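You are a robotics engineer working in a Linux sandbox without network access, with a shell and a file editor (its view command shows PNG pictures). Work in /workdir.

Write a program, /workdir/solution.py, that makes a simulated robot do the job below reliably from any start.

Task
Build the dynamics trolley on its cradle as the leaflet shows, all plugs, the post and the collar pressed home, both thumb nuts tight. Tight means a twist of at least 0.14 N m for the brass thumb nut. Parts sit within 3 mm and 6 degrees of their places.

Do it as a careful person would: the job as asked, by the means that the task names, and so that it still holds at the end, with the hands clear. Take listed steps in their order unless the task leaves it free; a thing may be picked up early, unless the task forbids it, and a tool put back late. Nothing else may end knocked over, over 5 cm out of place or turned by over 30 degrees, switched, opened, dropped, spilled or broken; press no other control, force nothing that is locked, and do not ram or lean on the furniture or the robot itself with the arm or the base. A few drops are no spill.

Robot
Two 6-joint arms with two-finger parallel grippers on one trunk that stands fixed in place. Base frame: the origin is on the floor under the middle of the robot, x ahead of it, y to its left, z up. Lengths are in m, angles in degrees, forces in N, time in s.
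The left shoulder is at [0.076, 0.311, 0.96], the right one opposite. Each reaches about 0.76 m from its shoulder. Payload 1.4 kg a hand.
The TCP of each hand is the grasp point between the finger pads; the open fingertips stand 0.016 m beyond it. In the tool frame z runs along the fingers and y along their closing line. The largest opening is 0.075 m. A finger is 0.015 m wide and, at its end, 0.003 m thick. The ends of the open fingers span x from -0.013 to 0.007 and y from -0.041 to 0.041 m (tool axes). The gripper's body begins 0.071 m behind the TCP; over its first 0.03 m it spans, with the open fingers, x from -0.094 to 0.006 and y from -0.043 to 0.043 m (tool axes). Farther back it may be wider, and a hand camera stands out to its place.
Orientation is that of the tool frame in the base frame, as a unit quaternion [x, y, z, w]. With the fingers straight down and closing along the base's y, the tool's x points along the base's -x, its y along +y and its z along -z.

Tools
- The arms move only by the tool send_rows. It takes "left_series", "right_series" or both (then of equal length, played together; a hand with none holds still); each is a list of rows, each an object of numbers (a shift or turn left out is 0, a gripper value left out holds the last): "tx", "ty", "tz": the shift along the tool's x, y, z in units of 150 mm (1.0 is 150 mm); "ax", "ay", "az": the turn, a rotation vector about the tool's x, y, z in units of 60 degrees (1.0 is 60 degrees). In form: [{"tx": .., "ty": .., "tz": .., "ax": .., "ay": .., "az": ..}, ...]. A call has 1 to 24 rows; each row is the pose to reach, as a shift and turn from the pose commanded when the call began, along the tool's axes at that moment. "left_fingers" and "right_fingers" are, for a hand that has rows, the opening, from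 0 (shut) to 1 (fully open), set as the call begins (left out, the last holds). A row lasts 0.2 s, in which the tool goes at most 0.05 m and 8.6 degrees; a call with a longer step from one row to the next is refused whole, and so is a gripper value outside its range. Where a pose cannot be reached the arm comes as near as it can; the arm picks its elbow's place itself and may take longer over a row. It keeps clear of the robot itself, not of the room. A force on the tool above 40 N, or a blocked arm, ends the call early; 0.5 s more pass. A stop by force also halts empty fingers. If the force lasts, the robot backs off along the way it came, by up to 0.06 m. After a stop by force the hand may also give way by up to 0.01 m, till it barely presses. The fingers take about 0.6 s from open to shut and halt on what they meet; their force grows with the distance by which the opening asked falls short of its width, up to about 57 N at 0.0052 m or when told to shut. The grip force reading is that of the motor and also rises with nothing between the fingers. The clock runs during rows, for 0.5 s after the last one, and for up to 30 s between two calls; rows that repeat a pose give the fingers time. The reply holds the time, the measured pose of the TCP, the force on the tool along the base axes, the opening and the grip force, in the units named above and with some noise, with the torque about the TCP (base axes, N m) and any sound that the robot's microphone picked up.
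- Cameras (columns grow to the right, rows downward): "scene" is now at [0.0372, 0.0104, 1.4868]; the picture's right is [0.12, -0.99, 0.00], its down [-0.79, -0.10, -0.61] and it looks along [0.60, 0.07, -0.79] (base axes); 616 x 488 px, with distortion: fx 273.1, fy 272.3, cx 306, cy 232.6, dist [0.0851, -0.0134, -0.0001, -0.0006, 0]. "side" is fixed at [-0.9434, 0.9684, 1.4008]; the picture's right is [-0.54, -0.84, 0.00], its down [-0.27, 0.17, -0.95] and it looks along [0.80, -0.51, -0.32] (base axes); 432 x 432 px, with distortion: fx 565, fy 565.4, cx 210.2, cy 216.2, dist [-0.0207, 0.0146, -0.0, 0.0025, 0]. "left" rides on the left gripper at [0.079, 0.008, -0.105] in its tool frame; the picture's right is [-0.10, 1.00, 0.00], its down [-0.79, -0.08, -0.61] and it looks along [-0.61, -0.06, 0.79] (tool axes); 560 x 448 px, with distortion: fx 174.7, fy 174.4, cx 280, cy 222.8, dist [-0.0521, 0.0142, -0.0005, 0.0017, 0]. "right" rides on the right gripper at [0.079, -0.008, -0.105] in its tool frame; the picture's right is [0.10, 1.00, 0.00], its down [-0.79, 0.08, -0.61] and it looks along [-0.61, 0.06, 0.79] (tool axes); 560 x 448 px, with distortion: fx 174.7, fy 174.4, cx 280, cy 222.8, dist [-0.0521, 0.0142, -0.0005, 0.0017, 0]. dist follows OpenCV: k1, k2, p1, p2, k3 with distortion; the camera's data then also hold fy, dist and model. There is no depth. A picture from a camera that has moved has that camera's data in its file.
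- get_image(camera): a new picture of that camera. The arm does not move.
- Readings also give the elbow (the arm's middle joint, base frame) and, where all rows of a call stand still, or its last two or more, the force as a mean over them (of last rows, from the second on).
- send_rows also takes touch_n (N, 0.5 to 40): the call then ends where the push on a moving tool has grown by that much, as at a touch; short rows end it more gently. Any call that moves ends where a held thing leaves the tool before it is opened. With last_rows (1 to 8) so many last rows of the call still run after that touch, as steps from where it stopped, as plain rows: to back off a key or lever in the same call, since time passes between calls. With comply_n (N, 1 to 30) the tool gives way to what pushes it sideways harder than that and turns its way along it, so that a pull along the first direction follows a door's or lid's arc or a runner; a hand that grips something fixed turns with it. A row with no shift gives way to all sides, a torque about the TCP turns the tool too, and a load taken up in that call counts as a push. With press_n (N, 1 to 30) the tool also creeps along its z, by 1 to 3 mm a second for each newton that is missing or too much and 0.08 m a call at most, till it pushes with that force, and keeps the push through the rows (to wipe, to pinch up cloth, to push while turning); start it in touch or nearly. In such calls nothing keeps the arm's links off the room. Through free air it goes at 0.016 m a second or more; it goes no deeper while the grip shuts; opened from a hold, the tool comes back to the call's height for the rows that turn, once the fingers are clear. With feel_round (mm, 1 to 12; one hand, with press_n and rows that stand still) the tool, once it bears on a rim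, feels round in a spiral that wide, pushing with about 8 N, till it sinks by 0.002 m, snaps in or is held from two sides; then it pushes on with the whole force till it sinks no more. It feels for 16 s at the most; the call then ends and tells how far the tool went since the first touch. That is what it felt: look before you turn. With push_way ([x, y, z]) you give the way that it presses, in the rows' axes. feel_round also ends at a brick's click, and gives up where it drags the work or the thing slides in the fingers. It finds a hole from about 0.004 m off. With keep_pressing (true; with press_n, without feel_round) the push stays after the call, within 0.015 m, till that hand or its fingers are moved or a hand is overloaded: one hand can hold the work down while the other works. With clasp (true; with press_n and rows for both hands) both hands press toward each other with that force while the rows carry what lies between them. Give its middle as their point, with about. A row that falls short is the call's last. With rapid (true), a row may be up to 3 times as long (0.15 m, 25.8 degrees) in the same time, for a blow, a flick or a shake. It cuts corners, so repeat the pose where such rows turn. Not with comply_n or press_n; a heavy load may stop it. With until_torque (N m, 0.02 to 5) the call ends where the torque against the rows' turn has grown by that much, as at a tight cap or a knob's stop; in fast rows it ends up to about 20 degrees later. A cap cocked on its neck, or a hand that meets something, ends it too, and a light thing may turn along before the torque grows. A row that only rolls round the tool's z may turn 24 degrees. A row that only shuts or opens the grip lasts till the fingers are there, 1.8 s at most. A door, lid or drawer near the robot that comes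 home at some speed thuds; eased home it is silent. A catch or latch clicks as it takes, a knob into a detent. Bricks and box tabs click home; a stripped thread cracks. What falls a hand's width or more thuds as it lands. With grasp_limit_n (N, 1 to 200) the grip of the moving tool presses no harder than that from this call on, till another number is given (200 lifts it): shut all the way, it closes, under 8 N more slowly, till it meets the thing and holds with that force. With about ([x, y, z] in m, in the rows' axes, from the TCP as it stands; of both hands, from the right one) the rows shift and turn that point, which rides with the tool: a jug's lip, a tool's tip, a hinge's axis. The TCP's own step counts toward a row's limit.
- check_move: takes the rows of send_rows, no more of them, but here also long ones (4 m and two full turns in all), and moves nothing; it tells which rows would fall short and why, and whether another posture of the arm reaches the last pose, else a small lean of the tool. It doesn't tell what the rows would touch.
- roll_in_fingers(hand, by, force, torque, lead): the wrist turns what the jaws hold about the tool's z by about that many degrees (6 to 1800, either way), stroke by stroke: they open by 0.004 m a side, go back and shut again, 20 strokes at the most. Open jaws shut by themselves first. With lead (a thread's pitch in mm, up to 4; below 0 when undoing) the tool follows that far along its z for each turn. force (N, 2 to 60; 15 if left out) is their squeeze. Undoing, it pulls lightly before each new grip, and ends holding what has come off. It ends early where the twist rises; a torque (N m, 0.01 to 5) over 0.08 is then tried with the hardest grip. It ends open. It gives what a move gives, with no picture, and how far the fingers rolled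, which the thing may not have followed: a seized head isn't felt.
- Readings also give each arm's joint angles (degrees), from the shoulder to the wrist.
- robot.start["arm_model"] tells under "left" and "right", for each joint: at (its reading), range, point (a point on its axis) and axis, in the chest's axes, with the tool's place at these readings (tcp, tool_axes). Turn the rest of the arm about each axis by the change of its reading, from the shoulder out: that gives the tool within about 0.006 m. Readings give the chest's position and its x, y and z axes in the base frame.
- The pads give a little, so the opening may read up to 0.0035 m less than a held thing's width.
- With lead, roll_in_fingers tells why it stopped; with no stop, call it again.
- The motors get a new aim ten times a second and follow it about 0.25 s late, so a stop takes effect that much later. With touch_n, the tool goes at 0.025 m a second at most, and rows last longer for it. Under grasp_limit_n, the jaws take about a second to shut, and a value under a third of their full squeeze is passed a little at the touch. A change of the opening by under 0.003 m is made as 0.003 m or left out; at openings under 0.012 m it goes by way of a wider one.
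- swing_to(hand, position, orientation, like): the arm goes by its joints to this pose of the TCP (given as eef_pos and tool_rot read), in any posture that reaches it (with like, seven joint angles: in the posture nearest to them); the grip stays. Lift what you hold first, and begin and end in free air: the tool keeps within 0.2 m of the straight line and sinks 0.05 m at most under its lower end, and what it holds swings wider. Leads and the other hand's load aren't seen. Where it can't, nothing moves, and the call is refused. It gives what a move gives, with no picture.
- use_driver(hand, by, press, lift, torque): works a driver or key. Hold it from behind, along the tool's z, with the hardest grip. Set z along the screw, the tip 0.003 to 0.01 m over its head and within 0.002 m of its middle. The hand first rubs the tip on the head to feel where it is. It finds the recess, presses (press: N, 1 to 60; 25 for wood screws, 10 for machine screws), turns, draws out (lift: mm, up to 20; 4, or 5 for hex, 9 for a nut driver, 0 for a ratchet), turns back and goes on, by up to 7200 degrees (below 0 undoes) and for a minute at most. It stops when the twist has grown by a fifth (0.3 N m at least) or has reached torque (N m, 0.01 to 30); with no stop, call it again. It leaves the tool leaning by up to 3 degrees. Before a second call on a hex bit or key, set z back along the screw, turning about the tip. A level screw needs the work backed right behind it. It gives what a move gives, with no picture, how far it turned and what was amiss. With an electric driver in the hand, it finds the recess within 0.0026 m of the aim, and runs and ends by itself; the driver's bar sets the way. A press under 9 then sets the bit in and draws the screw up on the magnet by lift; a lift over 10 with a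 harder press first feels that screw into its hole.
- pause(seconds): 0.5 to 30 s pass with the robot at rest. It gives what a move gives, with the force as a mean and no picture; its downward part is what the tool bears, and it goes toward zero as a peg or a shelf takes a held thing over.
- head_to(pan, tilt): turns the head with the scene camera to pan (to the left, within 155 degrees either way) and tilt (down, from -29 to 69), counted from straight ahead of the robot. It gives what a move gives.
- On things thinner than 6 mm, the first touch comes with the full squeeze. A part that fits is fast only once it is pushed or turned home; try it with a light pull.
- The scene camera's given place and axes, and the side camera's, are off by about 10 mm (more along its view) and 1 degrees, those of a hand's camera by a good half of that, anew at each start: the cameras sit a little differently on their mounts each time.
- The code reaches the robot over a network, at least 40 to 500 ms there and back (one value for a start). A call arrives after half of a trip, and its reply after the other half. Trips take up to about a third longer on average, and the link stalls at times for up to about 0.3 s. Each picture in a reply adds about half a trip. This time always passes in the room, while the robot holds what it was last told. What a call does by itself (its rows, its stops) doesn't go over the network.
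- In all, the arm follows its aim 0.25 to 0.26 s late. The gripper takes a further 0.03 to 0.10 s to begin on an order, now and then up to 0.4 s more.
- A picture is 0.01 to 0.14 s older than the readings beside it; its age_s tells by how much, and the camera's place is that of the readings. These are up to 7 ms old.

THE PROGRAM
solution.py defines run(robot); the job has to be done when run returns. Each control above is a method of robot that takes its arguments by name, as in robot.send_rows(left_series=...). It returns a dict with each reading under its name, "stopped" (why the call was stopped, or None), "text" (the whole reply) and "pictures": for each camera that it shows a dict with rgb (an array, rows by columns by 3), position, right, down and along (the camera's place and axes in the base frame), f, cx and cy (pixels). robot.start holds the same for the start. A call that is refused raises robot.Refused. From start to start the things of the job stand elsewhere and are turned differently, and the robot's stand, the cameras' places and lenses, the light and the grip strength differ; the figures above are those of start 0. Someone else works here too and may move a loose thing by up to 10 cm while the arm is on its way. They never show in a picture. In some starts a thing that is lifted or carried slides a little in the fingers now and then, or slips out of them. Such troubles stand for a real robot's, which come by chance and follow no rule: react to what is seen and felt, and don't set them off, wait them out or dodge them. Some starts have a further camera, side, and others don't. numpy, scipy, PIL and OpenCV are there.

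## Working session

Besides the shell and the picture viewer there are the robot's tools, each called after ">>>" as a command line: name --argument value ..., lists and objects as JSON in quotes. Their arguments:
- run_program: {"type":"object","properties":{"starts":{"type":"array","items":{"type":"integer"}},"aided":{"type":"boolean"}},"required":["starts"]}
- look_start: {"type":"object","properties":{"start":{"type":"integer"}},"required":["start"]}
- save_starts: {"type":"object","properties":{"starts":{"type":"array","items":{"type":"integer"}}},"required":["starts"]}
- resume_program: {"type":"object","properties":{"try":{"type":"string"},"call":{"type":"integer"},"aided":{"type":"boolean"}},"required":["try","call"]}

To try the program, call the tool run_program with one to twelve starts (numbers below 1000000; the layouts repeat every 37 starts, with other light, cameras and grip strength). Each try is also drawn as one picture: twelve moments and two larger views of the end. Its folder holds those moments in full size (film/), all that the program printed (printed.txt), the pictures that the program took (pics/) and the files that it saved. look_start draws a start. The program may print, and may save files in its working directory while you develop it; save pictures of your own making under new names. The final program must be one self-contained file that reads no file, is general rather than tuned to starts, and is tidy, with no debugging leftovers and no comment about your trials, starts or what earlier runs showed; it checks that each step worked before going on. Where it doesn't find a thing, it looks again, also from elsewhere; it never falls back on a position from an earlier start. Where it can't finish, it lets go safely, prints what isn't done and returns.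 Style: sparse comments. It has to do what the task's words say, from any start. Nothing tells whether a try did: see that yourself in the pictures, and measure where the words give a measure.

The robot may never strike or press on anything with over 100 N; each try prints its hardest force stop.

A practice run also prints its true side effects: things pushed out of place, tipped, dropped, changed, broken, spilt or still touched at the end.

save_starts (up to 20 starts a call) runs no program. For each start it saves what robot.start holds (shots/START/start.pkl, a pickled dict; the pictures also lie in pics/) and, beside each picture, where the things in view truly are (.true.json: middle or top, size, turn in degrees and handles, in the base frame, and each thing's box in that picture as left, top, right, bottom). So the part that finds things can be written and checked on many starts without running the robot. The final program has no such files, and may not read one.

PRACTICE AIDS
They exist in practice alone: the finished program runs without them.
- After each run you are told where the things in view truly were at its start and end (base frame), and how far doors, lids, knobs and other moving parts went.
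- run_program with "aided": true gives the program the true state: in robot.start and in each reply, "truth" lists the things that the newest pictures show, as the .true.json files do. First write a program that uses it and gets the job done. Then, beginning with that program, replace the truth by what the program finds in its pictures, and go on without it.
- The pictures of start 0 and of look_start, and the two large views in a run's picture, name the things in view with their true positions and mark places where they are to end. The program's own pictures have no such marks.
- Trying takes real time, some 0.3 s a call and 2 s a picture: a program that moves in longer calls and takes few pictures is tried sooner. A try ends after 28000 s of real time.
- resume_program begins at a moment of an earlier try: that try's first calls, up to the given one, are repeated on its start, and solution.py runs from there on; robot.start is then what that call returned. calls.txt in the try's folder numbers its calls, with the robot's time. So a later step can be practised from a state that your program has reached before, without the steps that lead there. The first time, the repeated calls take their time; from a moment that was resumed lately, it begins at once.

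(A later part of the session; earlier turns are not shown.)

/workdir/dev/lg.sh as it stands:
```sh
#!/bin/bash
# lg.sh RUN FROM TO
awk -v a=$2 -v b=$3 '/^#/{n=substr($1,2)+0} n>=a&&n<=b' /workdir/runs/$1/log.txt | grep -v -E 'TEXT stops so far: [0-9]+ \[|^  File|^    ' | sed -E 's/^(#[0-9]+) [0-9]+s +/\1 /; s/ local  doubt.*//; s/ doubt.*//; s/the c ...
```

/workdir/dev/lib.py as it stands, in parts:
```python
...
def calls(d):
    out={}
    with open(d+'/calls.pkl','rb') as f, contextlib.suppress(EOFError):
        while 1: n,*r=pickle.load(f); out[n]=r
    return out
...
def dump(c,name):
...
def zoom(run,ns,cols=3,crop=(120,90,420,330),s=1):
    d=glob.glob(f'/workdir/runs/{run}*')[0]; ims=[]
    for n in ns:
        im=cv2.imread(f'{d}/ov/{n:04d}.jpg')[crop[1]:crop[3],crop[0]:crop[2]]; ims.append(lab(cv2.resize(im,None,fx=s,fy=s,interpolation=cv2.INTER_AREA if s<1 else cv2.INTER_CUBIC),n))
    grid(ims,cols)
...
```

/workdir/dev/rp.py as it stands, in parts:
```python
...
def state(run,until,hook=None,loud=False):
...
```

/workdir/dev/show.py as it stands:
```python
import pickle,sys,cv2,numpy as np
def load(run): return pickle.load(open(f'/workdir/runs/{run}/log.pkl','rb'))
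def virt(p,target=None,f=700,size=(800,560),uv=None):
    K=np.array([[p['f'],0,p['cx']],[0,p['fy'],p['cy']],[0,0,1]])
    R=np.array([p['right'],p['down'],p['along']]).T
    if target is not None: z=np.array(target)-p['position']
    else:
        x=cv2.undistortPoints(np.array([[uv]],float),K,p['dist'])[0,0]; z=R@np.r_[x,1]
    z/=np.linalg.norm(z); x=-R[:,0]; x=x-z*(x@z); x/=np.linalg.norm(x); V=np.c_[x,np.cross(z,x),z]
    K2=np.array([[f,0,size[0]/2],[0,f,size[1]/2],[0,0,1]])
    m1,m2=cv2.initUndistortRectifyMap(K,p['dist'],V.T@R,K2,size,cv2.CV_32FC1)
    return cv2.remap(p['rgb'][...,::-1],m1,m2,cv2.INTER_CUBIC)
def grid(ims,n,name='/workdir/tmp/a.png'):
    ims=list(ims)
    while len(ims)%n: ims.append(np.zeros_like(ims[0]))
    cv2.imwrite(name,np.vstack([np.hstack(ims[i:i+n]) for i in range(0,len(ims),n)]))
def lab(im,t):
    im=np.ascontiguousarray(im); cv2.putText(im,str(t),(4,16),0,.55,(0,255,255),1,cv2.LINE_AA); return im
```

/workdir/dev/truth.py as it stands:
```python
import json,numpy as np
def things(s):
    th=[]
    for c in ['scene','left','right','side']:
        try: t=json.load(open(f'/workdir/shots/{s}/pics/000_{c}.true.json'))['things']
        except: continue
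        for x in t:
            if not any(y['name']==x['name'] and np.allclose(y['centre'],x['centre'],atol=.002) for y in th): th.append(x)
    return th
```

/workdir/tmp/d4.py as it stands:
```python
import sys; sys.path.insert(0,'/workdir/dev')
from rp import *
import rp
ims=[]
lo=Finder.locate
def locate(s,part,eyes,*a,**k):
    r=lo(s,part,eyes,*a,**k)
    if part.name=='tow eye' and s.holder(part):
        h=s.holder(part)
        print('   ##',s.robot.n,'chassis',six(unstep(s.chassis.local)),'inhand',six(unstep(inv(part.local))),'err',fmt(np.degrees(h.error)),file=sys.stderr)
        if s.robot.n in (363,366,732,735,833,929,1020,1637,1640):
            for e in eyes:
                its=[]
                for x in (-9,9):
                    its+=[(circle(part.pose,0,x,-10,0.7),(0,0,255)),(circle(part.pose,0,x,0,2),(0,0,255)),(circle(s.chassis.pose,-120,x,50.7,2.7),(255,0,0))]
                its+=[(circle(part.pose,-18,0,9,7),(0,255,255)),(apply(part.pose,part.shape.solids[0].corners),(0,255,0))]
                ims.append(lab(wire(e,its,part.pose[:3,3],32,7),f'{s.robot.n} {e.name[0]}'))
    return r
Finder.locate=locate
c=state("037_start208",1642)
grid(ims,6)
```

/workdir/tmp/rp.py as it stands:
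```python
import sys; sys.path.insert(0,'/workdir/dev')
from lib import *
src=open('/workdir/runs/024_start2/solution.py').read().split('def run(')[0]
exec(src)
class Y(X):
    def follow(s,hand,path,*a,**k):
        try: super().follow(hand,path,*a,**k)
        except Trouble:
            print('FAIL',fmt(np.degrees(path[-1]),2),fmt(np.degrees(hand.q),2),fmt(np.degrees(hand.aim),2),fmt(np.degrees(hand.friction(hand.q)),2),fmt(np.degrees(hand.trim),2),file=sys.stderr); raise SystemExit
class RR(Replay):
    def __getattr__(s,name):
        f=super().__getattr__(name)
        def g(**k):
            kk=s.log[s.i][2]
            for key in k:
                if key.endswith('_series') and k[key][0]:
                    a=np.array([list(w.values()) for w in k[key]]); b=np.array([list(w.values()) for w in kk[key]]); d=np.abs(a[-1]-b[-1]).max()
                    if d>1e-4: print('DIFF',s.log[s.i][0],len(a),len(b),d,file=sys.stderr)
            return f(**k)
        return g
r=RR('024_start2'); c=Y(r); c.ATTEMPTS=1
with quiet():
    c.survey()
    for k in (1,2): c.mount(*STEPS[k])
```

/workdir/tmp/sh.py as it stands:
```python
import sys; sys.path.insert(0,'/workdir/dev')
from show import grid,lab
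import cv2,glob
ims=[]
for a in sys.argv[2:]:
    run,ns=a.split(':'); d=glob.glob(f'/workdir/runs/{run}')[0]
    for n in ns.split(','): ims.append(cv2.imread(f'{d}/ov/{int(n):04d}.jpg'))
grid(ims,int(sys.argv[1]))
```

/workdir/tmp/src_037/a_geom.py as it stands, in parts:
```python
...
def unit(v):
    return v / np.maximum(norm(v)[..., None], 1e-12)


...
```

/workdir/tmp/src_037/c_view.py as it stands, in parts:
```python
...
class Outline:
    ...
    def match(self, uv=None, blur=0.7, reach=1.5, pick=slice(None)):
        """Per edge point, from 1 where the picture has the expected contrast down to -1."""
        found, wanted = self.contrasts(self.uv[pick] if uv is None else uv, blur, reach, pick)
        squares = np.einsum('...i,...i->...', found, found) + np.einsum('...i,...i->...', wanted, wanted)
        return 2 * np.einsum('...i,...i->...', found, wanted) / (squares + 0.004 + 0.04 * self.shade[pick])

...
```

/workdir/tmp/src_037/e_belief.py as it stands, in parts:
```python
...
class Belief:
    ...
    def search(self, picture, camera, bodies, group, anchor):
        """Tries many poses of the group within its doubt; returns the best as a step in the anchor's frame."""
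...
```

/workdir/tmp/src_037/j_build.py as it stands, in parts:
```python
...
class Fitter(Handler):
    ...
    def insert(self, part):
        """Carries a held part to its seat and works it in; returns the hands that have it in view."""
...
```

View /workdir/tmp/a.png

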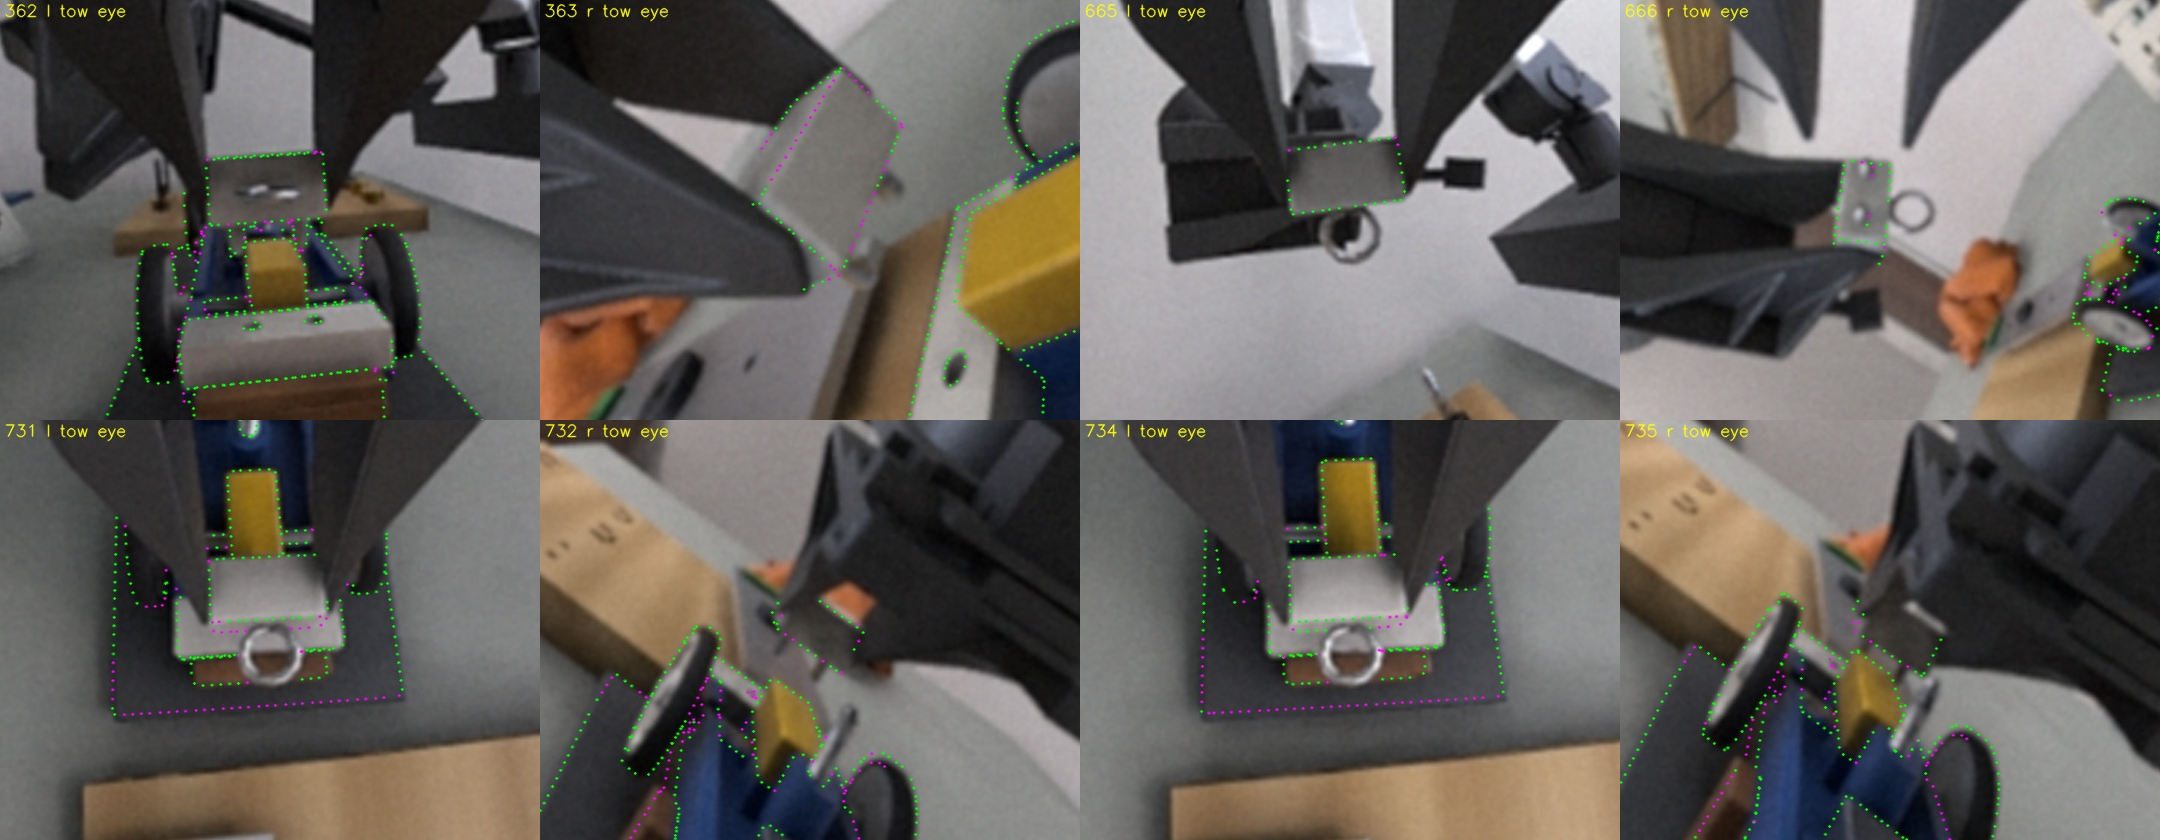

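```bash
cd /workdir/tmp && sed -i 's/,1642)/,736)/; s/(363,366,732,735,833,929,1020,1637,1640)/(363,366,448,670,672,704,732,735)/' d4.py && SRC=/workdir/tmp/src_037 python3 d4.py 2>&1 | cut -c1-200 | tail -2; cd ..; bash dev/lg.sh 037_start208 666 726 | cut -c1-150
```

```text
   ## 732 chassis [-0.1 -0.3 0.3][0.0 -0.1 0.3] inhand [3.4 0.7 21.9][2.8 -160.1 -0.2] err [-0.0 -0.3 0.6 -1.1 -0.9 0.8]
   ## 735 chassis [-0.1 -0.3 0.3][0.0 -0.1 0.3] inhand [3.4 0.7 22.2][2.5 -159.3 0.2] err [-0.0 -0.4 0.9 -1.3 -0.3 1.1]
#666 locate lr 0.64 moved [-0.5 -0.3 -0.6][-1.3 1.7 0.5] T? 
#670 locate l 0.59 moved [-0.1 -0.3 -0.6][0.8 0 -0.3] T? 
#672 locate l 0.61 moved [-0.1 0 -0.7][0.8 -0.1 -0.1] T? 
#678 settle 4.82 in 6
#678 ready [5.4 -3.1 17.9]2 T? F[-2 3 -1]
#679 sunk [1.2 -0.5 7.5]1 T? F[-4 4 3]
#693 swept 14 [0.8 0.2 8.8]1 T? F[-2 1 1]
#695 gauge 7.4 [0.1 -1.5 5.6]1 T? F[-3 3 8]
#695 ENTER tow eye True [0.1 -1.5 5.6]1 T? F[-3 3 8] lean 30
#698 press [0 0 -11] [3.5 -1.9 4.0]1 T? F[-3 -0 16] [-3 -0 16]
#699 press [0 0 -15] [3.6 -1.7 2.9]1 T? F[-1 1 19] [-1 1 19]
#700 press [1 3 -15] [4.1 -0.1 3.0]1 T? F[-0 -6 20] [-0 -6 20]
#701 press [-1 -3 -15] [3.4 -4.2 2.6]1 T? F[-1 4 19] [-1 4 19]
#704 locate l 0.58 moved [0.5 -0.2 -0.8][-0.3 0.9 -0.1] T? 
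#704 DRAW OUT tow eye
#706 TROUBLE Trouble the tow eye has come out of its seat press_home2270<press_home2712<insert2080<bring2507<fit2573<act2722
Fitting the tow eye, attempt 2: the tow eye has come out of its seat.
#714 look l cradle 0.61 tow eye 0.81
#716 look l cradle 0.59 tow eye 0.72
#716 pins tow eye kept
#716 PLAN tow eye 1.8 [('l', 31, 14)] 0s
#718 look l cradle 0.66 tow eye 0.90
#720 look l cradle 0.58 tow eye 0.87
#724 closed 31.2/31.4 [0.3 0.1 -0.2][0.1 -0.1 -0.2]
#725 look l cradle 0.63 tow eye 0.81
```

View /workdir/tmp/a.png

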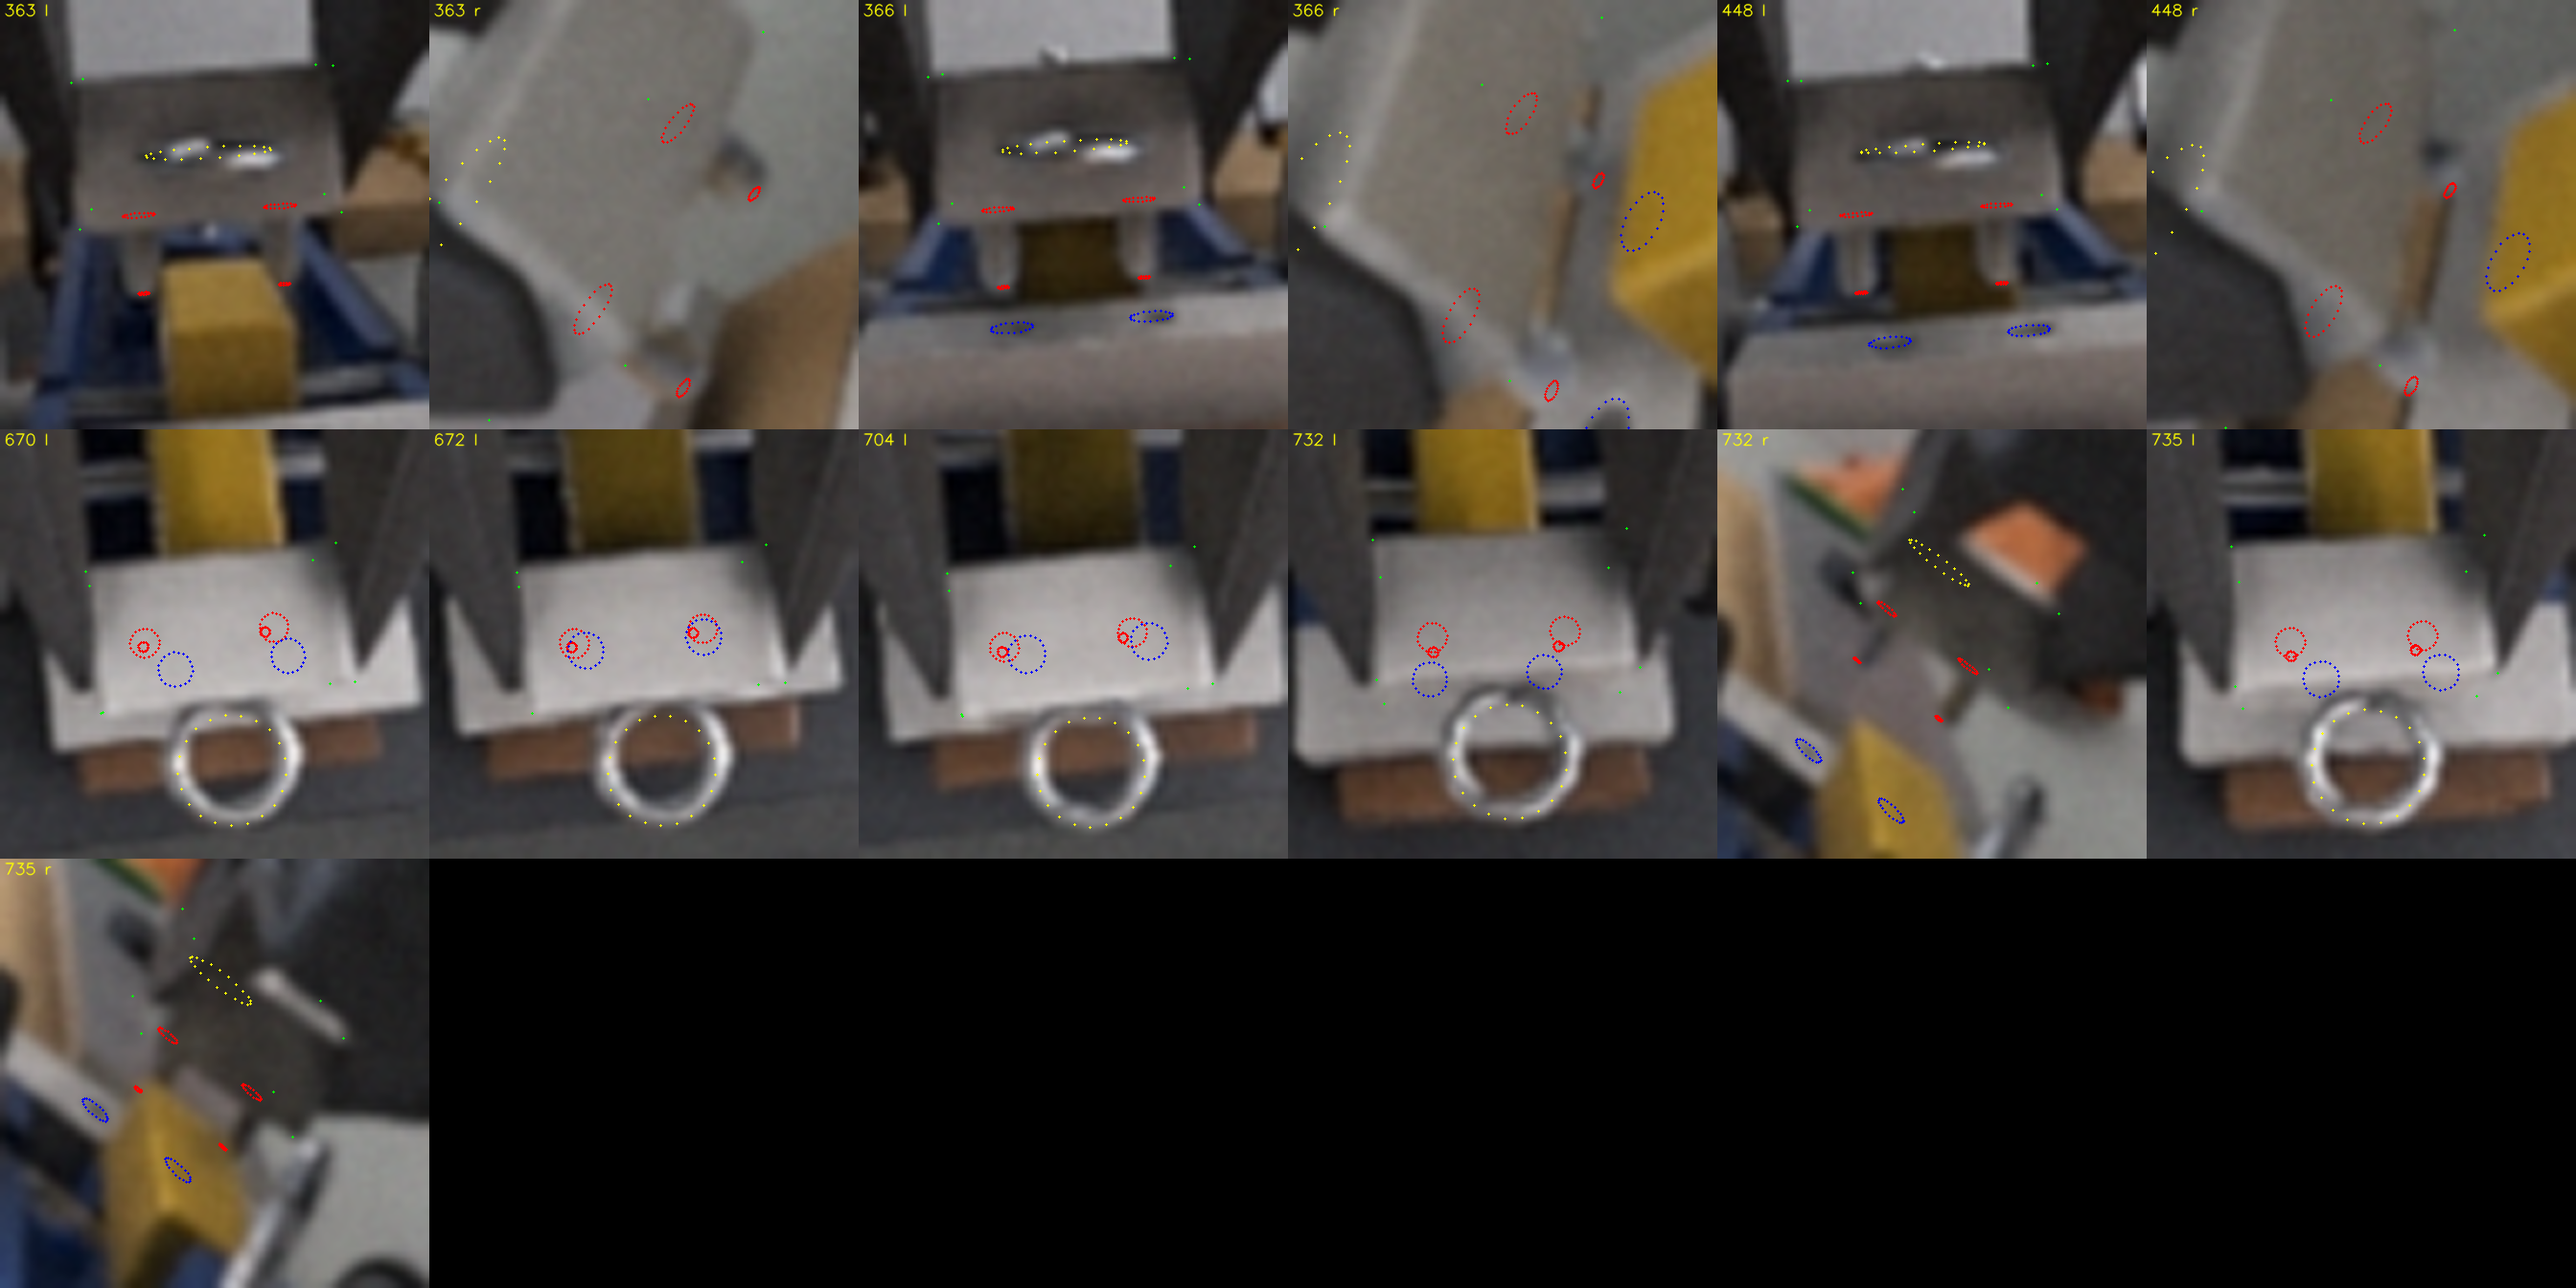

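```bash
cd /workdir && cat src/c_view.py; cd tmp; cat > z.py <<'EOF'
import sys; sys.path.insert(0,'/workdir/dev')
from lib import *
run,ns=sys.argv[2].split(':')
zoom(run,[int(n) for n in ns.split(',')],int(sys.argv[1]),(170,110,370,310),2)
EOF
python3 z.py 4 037_start208:832,833,928,929,1019,1020,1315,1316,1493,1494,1639,1640
```

```text
def tone(rgb):
    """Log brightness and two log colour ratios; their differences ignore exposure and tint."""
    log = np.log(rgb + np.float32(14))
    return log @ np.array([[0.2, 0.9, -0.45], [0.25, -0.9, -0.45], [0.1, 0, 0.9]], np.float32)


def likeness(tones, colour):
    return np.exp(-0.5 * (((tones - tone(np.array(colour))) / (0.25, 0.16, 0.22)) ** 2).sum(-1))


def lookup(image, uv):
    flat = np.asarray(uv, np.float32).reshape(-1, 2)
    padded = np.zeros((len(flat) // 512 * 512 + 512, 2), np.float32)
    padded[:len(flat)] = flat
    out = cv2.remap(image, padded.reshape(-1, 512, 2), None, cv2.INTER_LINEAR, borderMode=cv2.BORDER_REPLICATE)
    return out.reshape(len(padded), -1)[:len(flat)].reshape(uv.shape[:-1] + (-1,))


class Picture:
    def __init__(self, data):
        self.rgb = np.asarray(data['rgb'], np.float32)
        self.f = np.array([data['f'], data.get('fy', data['f'])])
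        self.middle = np.array([data['cx'], data['cy']])
        self.dist = np.array(data.get('dist', np.zeros(5)), float)
        self.size = np.array(self.rgb.shape[1::-1])
        self.stated = at(*np.array(data['position']) * 1000)
        self.stated[:3, :3] = Rotation.from_matrix(np.c_[data['right'], data['down'], data['along']]).as_matrix()
        self._tones = {}

    def tones(self, blur):
        if blur not in self._tones:
            self._tones[blur] = tone(cv2.GaussianBlur(self.rgb, (0, 0), blur))
        return self._tones[blur]

    def project(self, points):
        """Pixels of points in the camera's frame."""
        z = np.maximum(points[..., 2], 1e-3)
        x, y = np.clip(points[..., 0] / z, -3, 3), np.clip(points[..., 1] / z, -3, 3)
        k1, k2, p1, p2, k3 = self.dist
        r2 = x * x + y * y
        s = np.minimum(r2, 5.0 if self.f[0] < 200 else 2.6)
        gain = 1 + s * (k1 + s * (k2 + s * k3))
        u = x * gain + 2 * p1 * x * y + p2 * (r2 + 2 * x * x)
        v = y * gain + 2 * p2 * x * y + p1 * (r2 + 2 * y * y)
        return np.stack([u, v], -1) * self.f + self.middle

    def rays(self, uv):
        K = np.array([[self.f[0], 0, self.middle[0]], [0, self.f[1], self.middle[1]], [0, 0, 1]])
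        xy = cv2.undistortPoints(np.asarray(uv, float).reshape(-1, 1, 2), K, self.dist)[:, 0]
        return unit(np.c_[xy, np.ones(len(xy))])

    def slopes(self, camera, points):
        """Pixels of world points, and their change with a shift of the points."""
        local = apply(inv(camera), points)
        uv = self.project(local)
        return uv, np.stack([self.project(local + 0.01 * e) - uv for e in camera[:3, :3]], -1) * 100

    def inside(self, uv, margin=3):
        return ((uv > margin) & (uv < self.size - 1 - margin)).all(-1)


class Outline:
    """The visible colour edges of some of the bodies, as a camera should show them."""

    def __init__(self, picture, camera, bodies, wanted, spacing=2.0, width=1.6):
        eye, back = camera[:3, 3], inv(camera)
        parts = []
        for b in wanted:
            shape, T = bodies[b]
            sight = shape.points - apply(inv(T), eye)
            facing = np.einsum('nkj,nj->nk', shape.faces, sight) < 0
            k = np.flatnonzero(np.where(shape.finish[shape.owner, 1] > 0, facing.any(1), facing[:, 0] != facing[:, 1]))
            local = apply(back @ T, shape.points[k])
            seen = (local[:, 2] > 15) & picture.inside(picture.project(local))
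            k, local = k[seen], local[seen]
            ahead = picture.project(local + 0.01 * shape.tangents[k] @ (back @ T)[:3, :3].T)
            run = np.cumsum(norm(ahead - picture.project(local)) * 100 * shape.length[k]) / spacing
            k = k[np.diff(np.floor(run), prepend=0) > 0]
            out = unit(np.cross(shape.tangents[k], sight[k]))
            out *= np.sign((out * shape.faces[k].sum(1)).sum(1))[:, None]
            R = T[:3, :3].T
            parts.append((np.full(len(k), b), shape.owner[k], *shape.finish[shape.owner[k]].T,
                          apply(T, shape.points[k]), shape.tangents[k] @ R, out @ R))
        body, owner, shiny, shade, points, tangents, out = map(np.concatenate, zip(*parts))
        uv, slope = picture.slopes(camera, points)
        along = unit(np.einsum('nij,nj->ni', slope, tangents))
        normal = np.c_[-along[:, 1], along[:, 0]]
        rate = np.einsum('ni,nij,nj->n', normal, slope, out)
        normal *= np.sign(rate)[:, None]
        offsets = np.array([-width, -0.4, 0.4, width])[:, None, None] / np.maximum(np.abs(rate), 0.05)[:, None]
        hit, solid, colour = cast(eye, unit(points + offsets * out - eye).reshape(-1, 3), bodies)
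        hit, solid, colour = hit.reshape(4, -1), solid.reshape(4, -1), colour.reshape(4, -1, 3)
        inner, outer = 0.4 * colour[0] + 0.6 * colour[1], 0.6 * colour[2] + 0.4 * colour[3]
        keep = (hit[1] == body) & (solid[1] == owner) & (colour[:, :, 0] >= 0).all(0)
        # At its rim a shiny piece shows what lies behind it, dimmed.
        mirrors = shiny > 0
        inner[mirrors] = 0.78 * outer[mirrors]
        keep &= np.where(mirrors, outer.mean(1) > 90, norm(tone(np.abs(colour[2])) - tone(np.abs(colour[1]))) + shade > 0.17)
        self.picture = picture
        self.body, self.points, self.shade = body[keep], points[keep], shade[keep].astype(np.float32)
        self.uv, self.slope, self.normal = uv[keep], slope[keep], normal[keep]
        self.inner, self.outer = inner[keep], outer[keep]
        self.contrast = tone(self.outer.astype(np.float32)) - tone(self.inner.astype(np.float32))

    def motion(self):
        """How each edge point's pixel follows a twist of its body about the world's origin."""
        return np.concatenate([self.slope, np.cross(self.points[:, None], self.slope)], 2)

    def contrasts(self, uv, blur, reach, pick=slice(None)):
        """The contrasts that the picture has at uv, and the nearest ones that the edges could have."""
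        tones, shift = self.picture.tones(blur), self.normal[pick] * reach
        found = lookup(tones, uv + shift) - lookup(tones, uv - shift)
        wanted = np.broadcast_to(self.contrast[pick], found.shape).copy()
        wanted[..., 0] += np.clip(found[..., 0] - wanted[..., 0], -self.shade[pick], self.shade[pick])
        return found, wanted

    def match(self, uv=None, blur=0.7, reach=1.5, pick=slice(None)):
        """Per edge point, from 1 where the picture has the expected contrast down to -1."""
        found, wanted = self.contrasts(self.uv[pick] if uv is None else uv, blur, reach, pick)
        squares = np.einsum('...i,...i->...', found, found) + np.einsum('...i,...i->...', wanted, wanted)
        return 2 * np.einsum('...i,...i->...', found, wanted) / (squares + 0.004 + 0.04 * self.shade[pick])

    def measure(self, uv, reach):
        """How far each edge lies from uv along its normal, in pixels, and a weight for that."""
        s = np.arange(-reach - 1.0, reach + 1.01, 0.5)
        side = np.c_[self.normal[:, 1], -self.normal[:, 0]][:, None] * 0.7
        line = uv[:, None] + s[:, None] * self.normal[:, None]
        rgb = sum(lookup(self.picture.rgb, line + k * side) for k in (-1, 0, 1)) / 3
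        darker = self.contrasts(uv, 0.7, reach + 0.5)[1][:, :1] - self.contrast[:, :1]
        inner = (self.inner + 14) * np.exp(-darker / 0.55) - 14
        change, grey = self.outer - inner, unit(self.outer + inner)
        way = change - 0.6 * grey * (change * grey).sum(1, keepdims=True)
        profile = np.einsum('nsc,nc->ns', rgb, way / ((way * change).sum(1, keepdims=True) + 1))
        rise = profile[:, 2:] - profile[:, :-2]
        mid = rise[:, 1:-1]
        peak = (mid >= rise[:, :-2]) & (mid >= rise[:, 2:])
        k = np.argmax(peak * np.minimum(mid, 0.6) * np.exp(-0.5 * (s[2:-2] / reach) ** 2), 1)
        n = np.arange(len(k))
        a, b, c = rise[n, k], rise[n, k + 1], rise[n, k + 2]
        offset = s[k + 2] + 0.25 * np.clip((a - c) / np.minimum(a - 2 * b + c, -1e-6), -1, 1)
        weight = peak[n, k] * np.clip(b / 0.2, 0, 1) * np.clip(b * norm(change) / 14, 0, 1)
        return offset, weight * np.clip(self.match(uv + offset[:, None] * self.normal) * 2, 0, 1)
```

View /workdir/tmp/a.png

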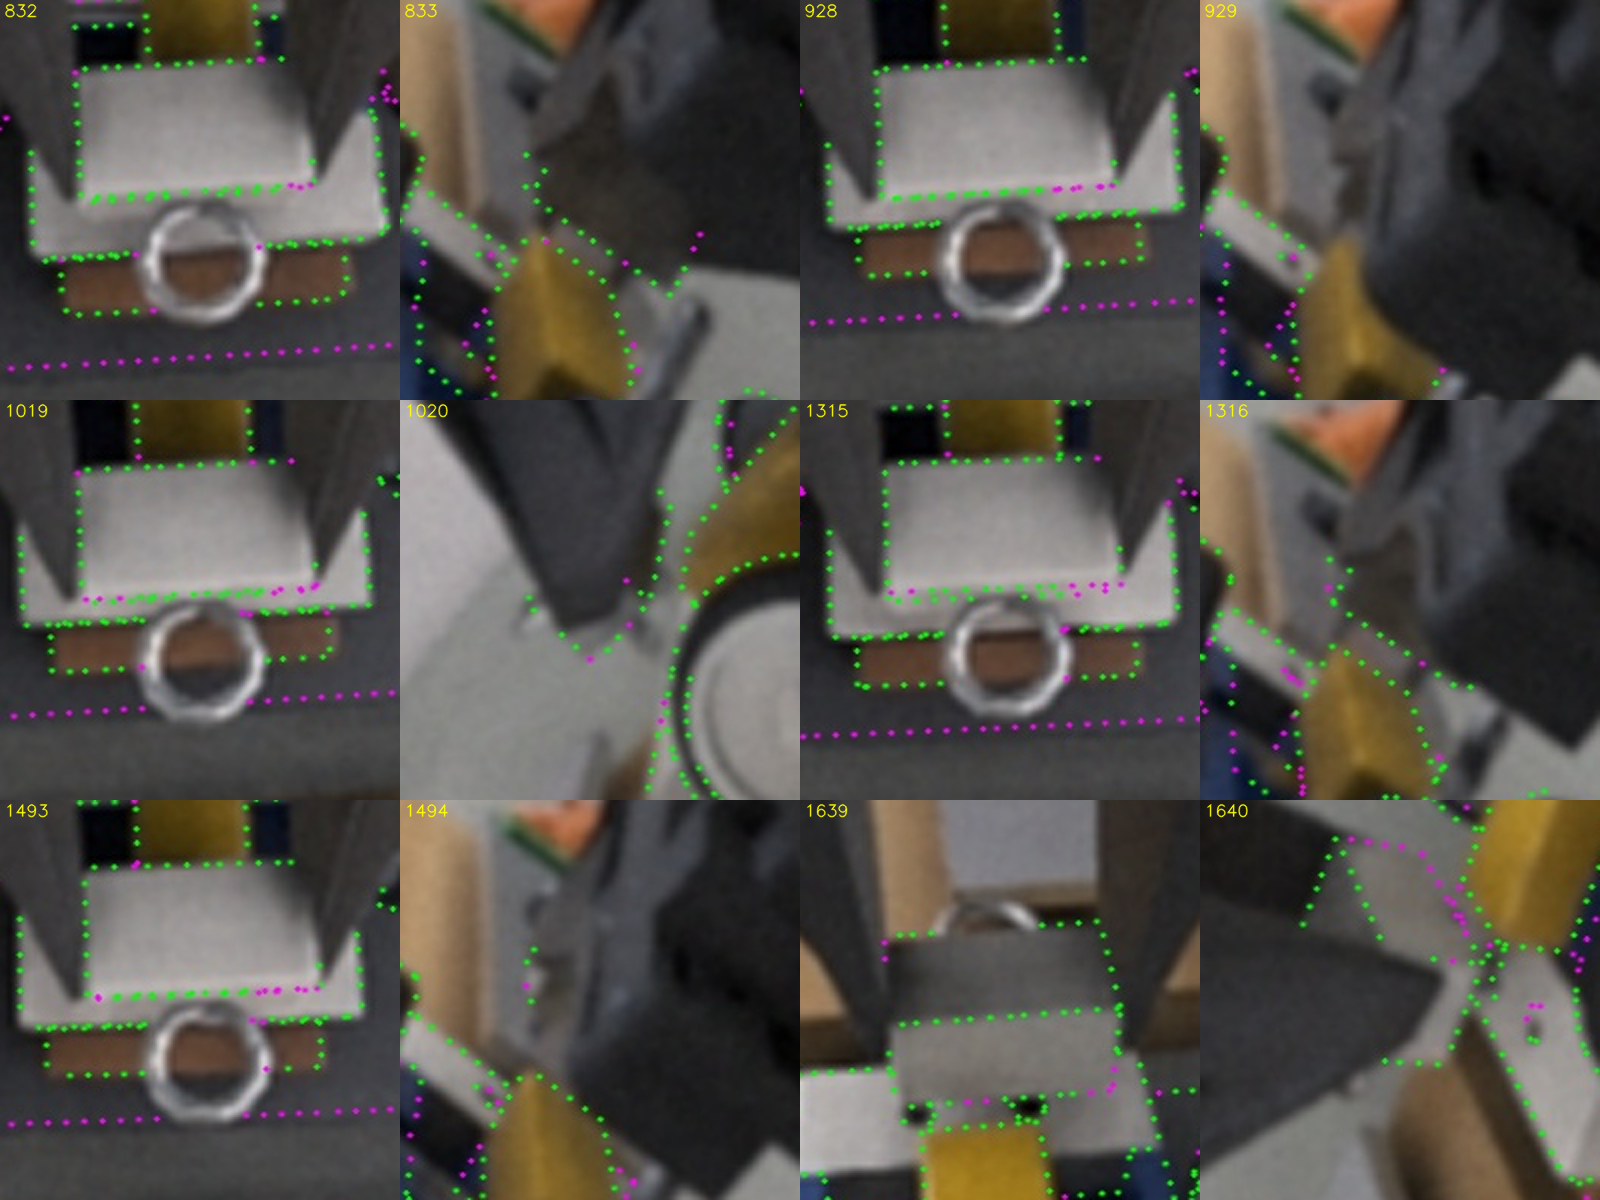

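```bash
cd /workdir/tmp && python3 sh.py 3 037_start208:714,716,718,725,928,1613; grep "look . cradle" ../runs/037_start208/log.txt | awk '{print $1,$4,$6}' | tr '\n' ' ' | cut -c1-1500
```

```text
#10 l 0.63 #15 r 0.61 #63 l 0.71 #64 r 0.56 #104 l 0.43 #105 r 0.66 #149 l 0.48 #150 r 0.55 #224 l 0.44 #226 l 0.55 #230 r 0.34 #233 r 0.37 #256 l 0.45 #258 l 0.61 #260 l 0.52 #262 l 0.52 #266 l 0.53 #714 l 0.61 #716 l 0.59 #718 l 0.66 #720 l 0.58 #725 l 0.63 #1613 l 0.58 #1615 l 0.59 #1618 l 0.66 #1620 l 0.63 #1630 l 0.60 #1761 l 0.47 #1762 r 0.52 #2063 l 0.48 #2064 r 0.80 #2069 l 0.68 #2071 l 0.69 #2076 l 0.36 #2097 l 0.31 #2115 l 0.25 #2133 l 0.28 #2202 l 0.41 #2221 l 0.61 #2415 r 0.39 #2416 l 0.57 #2420 l 0.58 #2422 l 0.57 #2427 l 0.43 #2449 l 0.42 #2472 l 0.44 #2493 l 0.42 #2561 l 0.41 #2580 l 0.69 #2738 r 0.40 #2739 l 0.33 #2782 r 0.41 #2783 l 0.48 #2845 r 0.43 #2846 l 0.59 #2902 l 0.41 #3001 r 0.60 #3002 l 0.43 
```

View /workdir/tmp/a.png

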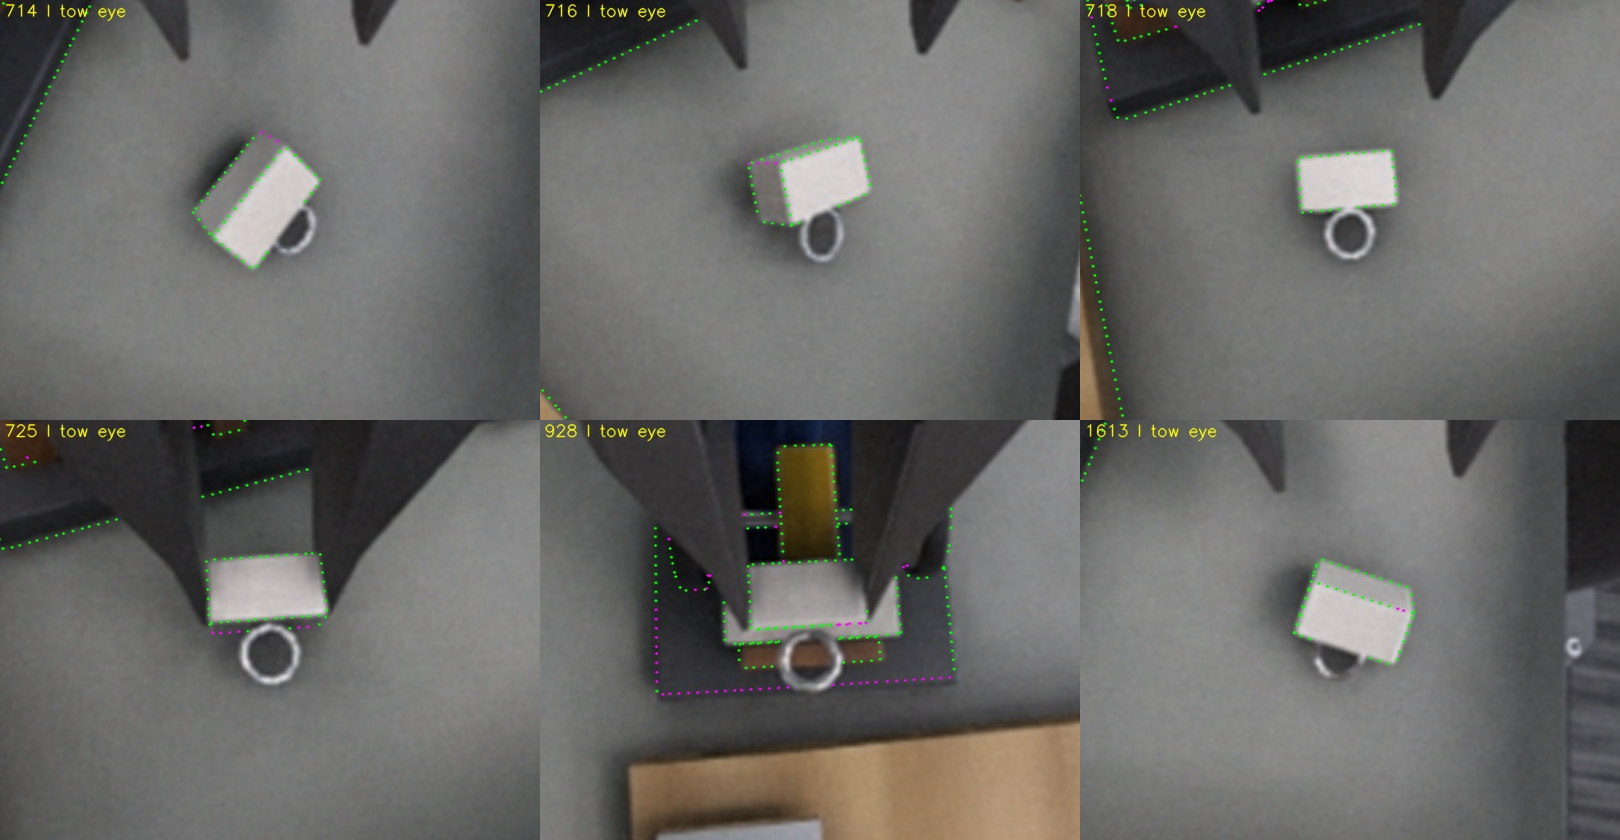

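```bash
cd /workdir/tmp && cat > el.py <<'EOF'
import sys,re; sys.path.insert(0,'/workdir/dev')
from lib import *
rows=[]
for d in sorted(glob.glob('/workdir/runs/03[367]_*')+glob.glob('/workdir/runs/028_*')):
    L=calls(d); cur=None; eyes=''; sc=0
    for l in open(d+'/log.txt'):
        m=re.match(r'#(\d+) \S+\s+locate (\w+) (\S+)',l)
        if m: eyes,sc=m[2],float(m[3])
        m=re.match(r'#(\d+) \S+ ENTER (.+?) (True|False)',l)
        if m:
            if cur is None:
                n=int(m[1]); h={'l':'left','r':'right'}[eyes[0]]
                while h+'_tool_rot' not in L[n][2]: n-=1
                R=Rotation.from_quat(L[n][2][h+'_tool_rot']).as_matrix()
                s=R@unit(np.array([-79,0,120.]))
                cur=dict(run=d[-12:].split('/')[-1],n=n,part=m[2],eyes=eyes,sc=sc,el=np.degrees(np.arcsin(-s[2])),lean=np.degrees(np.arccos(-R[2,2])),k=0,w=L[n][2][h+'_opening']*1000)
            cur['k']+=1; cur['ok']=m[3]=='True'
        elif cur and re.search('HOME .* True|TROUBLE|DONE',l): rows.append(cur); cur=None
for p in ('tow eye','buffer','keeper','clip'):
    rs=sorted((r for r in rows if r['part']==p),key=lambda r:r['el'])
    print(p,len(rs),'mean pecks',np.mean([r['k'] for r in rs]).round(1))
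    print('  ',' '.join(f"{r['el']:.0f}/{r['lean']:.0f}/w{r['w']:.0f}{'' if len(r['eyes'])>1 else '!'}:{r['k']}{'' if r['ok'] else 'X'}" for r in rs))
EOF
python3 el.py
```

```text
Traceback (most recent call last):
  File "/workdir/tmp/el.py", line 5, in <module>
    L=calls(d); cur=None; eyes=''; sc=0
  File "/workdir/dev/lib.py", line 31, in calls
    with open(d+'/calls.pkl','rb') as f, contextlib.suppress(EOFError):
         ~~~~^^^^^^^^^^^^^^^^^^^^^
FileNotFoundError: [Errno 2] No such file or directory: '/workdir/runs/028_start38/calls.pkl'
```

```bash
cd /workdir/tmp && sed -i "s/+glob.glob('\/workdir\/runs\/028_\*')//" el.py && python3 el.py
```

```text
tow eye 35 mean pecks 3.7
   -6/63/w17:1 3/53/w17:8 4/53/w17:1 5/52/w31:6 6/51/w17:1 6/50/w31:12X 8/49/w17:1 13/43/w31:1 15/41/w31:3 16/41/w31:12X 19/38/w31:1 22/34/w17:12X 25/32/w17:1 26/31/w31:1 27/30/w17:2 28/28/w17:1 34/22/w17:1 36/20/w17:1 38/19/w31:2 38/19/w17:1 38/18/w17:2 45/12/w31:1 54/3/w31:1 78/22/w31:12X 80/43/w31:1 81/42/w31:2 83/27/w31:12X 84/38/w31:1 85/33/w31:1 85/31/w31:5 86/38/w31:2 86/30/w31:12X 87/36/w31:1 87/31/w32!:1 87/33/w31:5
buffer 25 mean pecks 1.6
   20/37/w17:1 24/33/w31:1 25/32/w17:1 27/30/w17:1 27/30/w17:1 27/29/w17:1 29/28/w17:1 29/28/w17:1 29/28/w17:1 30/27/w17:1 31/25/w17:1 44/13/w31:1 44/12/w31:1 47/10/w31:1 48/9/w31:1 50/7/w31:7 53/6/w31:2 56/2/w31:2 57/2/w31:1 57/2/w31:1 63/7/w32:5 66/11/w31:1 71/15/w31:1 73/17/w31:3 84/28/w31:1
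keeper 54 mean pecks 1.9
   -8/65/w39:1 -5/62/w39:1 -5/61/w17:2 -4/61/w39:1 -4/60/w39:1 -2/58/w39:1 -1/57/w39:1 -1/57/w39:2 4/52/w39:1 5/52/w39:2 6/51/w17:4 6/51/w39:1 6/51/w39:1 7/49/w39:1 9/48/w17:2 14/43/w39:1 14/43/w39:1 16/41/w17:1 16/40/w17:3 18/38/w17:1 19/37/w17:1 20/37/w39:1 21/36/w39:6 22/35/w17:4 22/35/w17:1 24/33/w39:1 24/33/w39:1 25/32/w17:2 25/31/w39:1 25/31/w17:7 26/31/w39:1 26/31/w17:1 27/30/w17:2 27/29/w39:1 29/28/w17:1 33/24/w17:2 34/22/w39:1 35/22/w39:3 36/21/w17:4 37/20/w17:1 40/17/w39:1 49/8/w17:2 52/5/w17:1 53/5/w17:2 53/4/w17:1 56/1/w17:1 56/1/w17:1 56/2/w17:5 56/7/w17:10 64/8/w17:1 74/18/w17:1 78/21/w17:1 78/23/w17:3 84/28/w17:1
clip 25 mean pecks 1.8
   -6/63/w29:1 -5/62/w29:2 -3/60/w29:1 -3/60/w29:1 -3/60/w19:1 -3/60/w29:1 -2/59/w19:1 -0/57/w29:1 3/53/w29:12X 6/51/w29:1 6/51/w29:1 6/51/w29:1 6/50/w29:1 7/50/w13:4 7/50/w29:1 13/44/w29:2 14/42/w13:6 16/41/w29:1 18/38/w13:1 24/33/w29:1 25/32/w29:1 26/31/w29:1 29/28/w29:1 36/21/w29:1 37/20/w29:1
```

```bash
cd /workdir/tmp && cat > d5.py <<'EOF'
import sys; sys.path.insert(0,'/workdir/dev')
from rp import *
try:
    c=state("037_start208",1020); dump(c,'/workdir/tmp/s208_1020.pkl'); print('ok')
except AssertionError as e: print(e)
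EOF
(SRC=/workdir/tmp/src_037 OMP_NUM_THREADS=1 OPENBLAS_NUM_THREADS=1 python3 d5.py; diff <(grep -a "^#" rp/log.txt | cut -d' ' -f1,3- | head -150) <(grep -a "^#" ../runs/037_start208/log.txt | awk -F'[# ]' '$2>=335' | cut -d' ' -f1,3- | tail -n +2 | head -150) | head -20); env | grep -i thread; cat ../dev/build.py
```

```text
ok
1c1
< #335 PLAN tow eye 6.8 [('l', 31, 50)] 2s
---
> #335 PLAN tow eye 6.8 [('l', 31, 50)] 3s
85,86c85,86
< #612 TROUBLE Trouble the tow eye does not go in insert346<bring54<fit120
< #617 PLAN tow eye 9.3 [('l', 31, 51), ('r', 17, 179), ('l', 31, 31)] 0s
---
> #612 TROUBLE Trouble the tow eye does not go in insert2086<bring2507<fit2573<act2722
> #617 PLAN tow eye 9.3 [('l', 31, 51), ('r', 17, 179), ('l', 31, 31)] 1s
114c114
< #706 TROUBLE Trouble the tow eye has come out of its seat press_home530<insert340<bring54<fit120
---
> #706 TROUBLE Trouble the tow eye has come out of its seat press_home2270<press_home2712<insert2080<bring2507<fit2573<act2722
"""python3 dev/build.py [dbg]: joins src/*.py into solution.py; dbg adds the recorder and the log"""
import glob,sys,re
parts=[open(f).read().strip('\n') for f in sorted(glob.glob('/workdir/src/*.py'))]
text='\n\n\n'.join(parts)+'\n'
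if len(sys.argv)>1:
    lib=open('/workdir/dev/lib.py').read(); show=open('/workdir/dev/show.py').read()
    def cut(s,a,b): return s[s.index(a):s.index(b)]
    lab=re.search(r'def lab\(.*?(?=\ndef |\Z)',show,re.S).group(0)
    text+='\n\nimport sys,os,pickle,time,traceback\n'+lab+'\n'+cut(lib,'def overlay','def calls')+cut(lib,'def dump','def load')+cut(lib,'def fmt','def sheet')+'''
_run=run; Builder=talkative(Builder)
def run(robot):
    with open('log.txt','w') as f, contextlib.redirect_stdout(f):
        try: _run(Rec(robot))
        except Exception: traceback.print_exc(file=sys.stdout)
    print(''.join(l for l in open('log.txt') if not l.startswith('#'))[-1200:])
'''
open('/workdir/solution.py','w').write(text)
```

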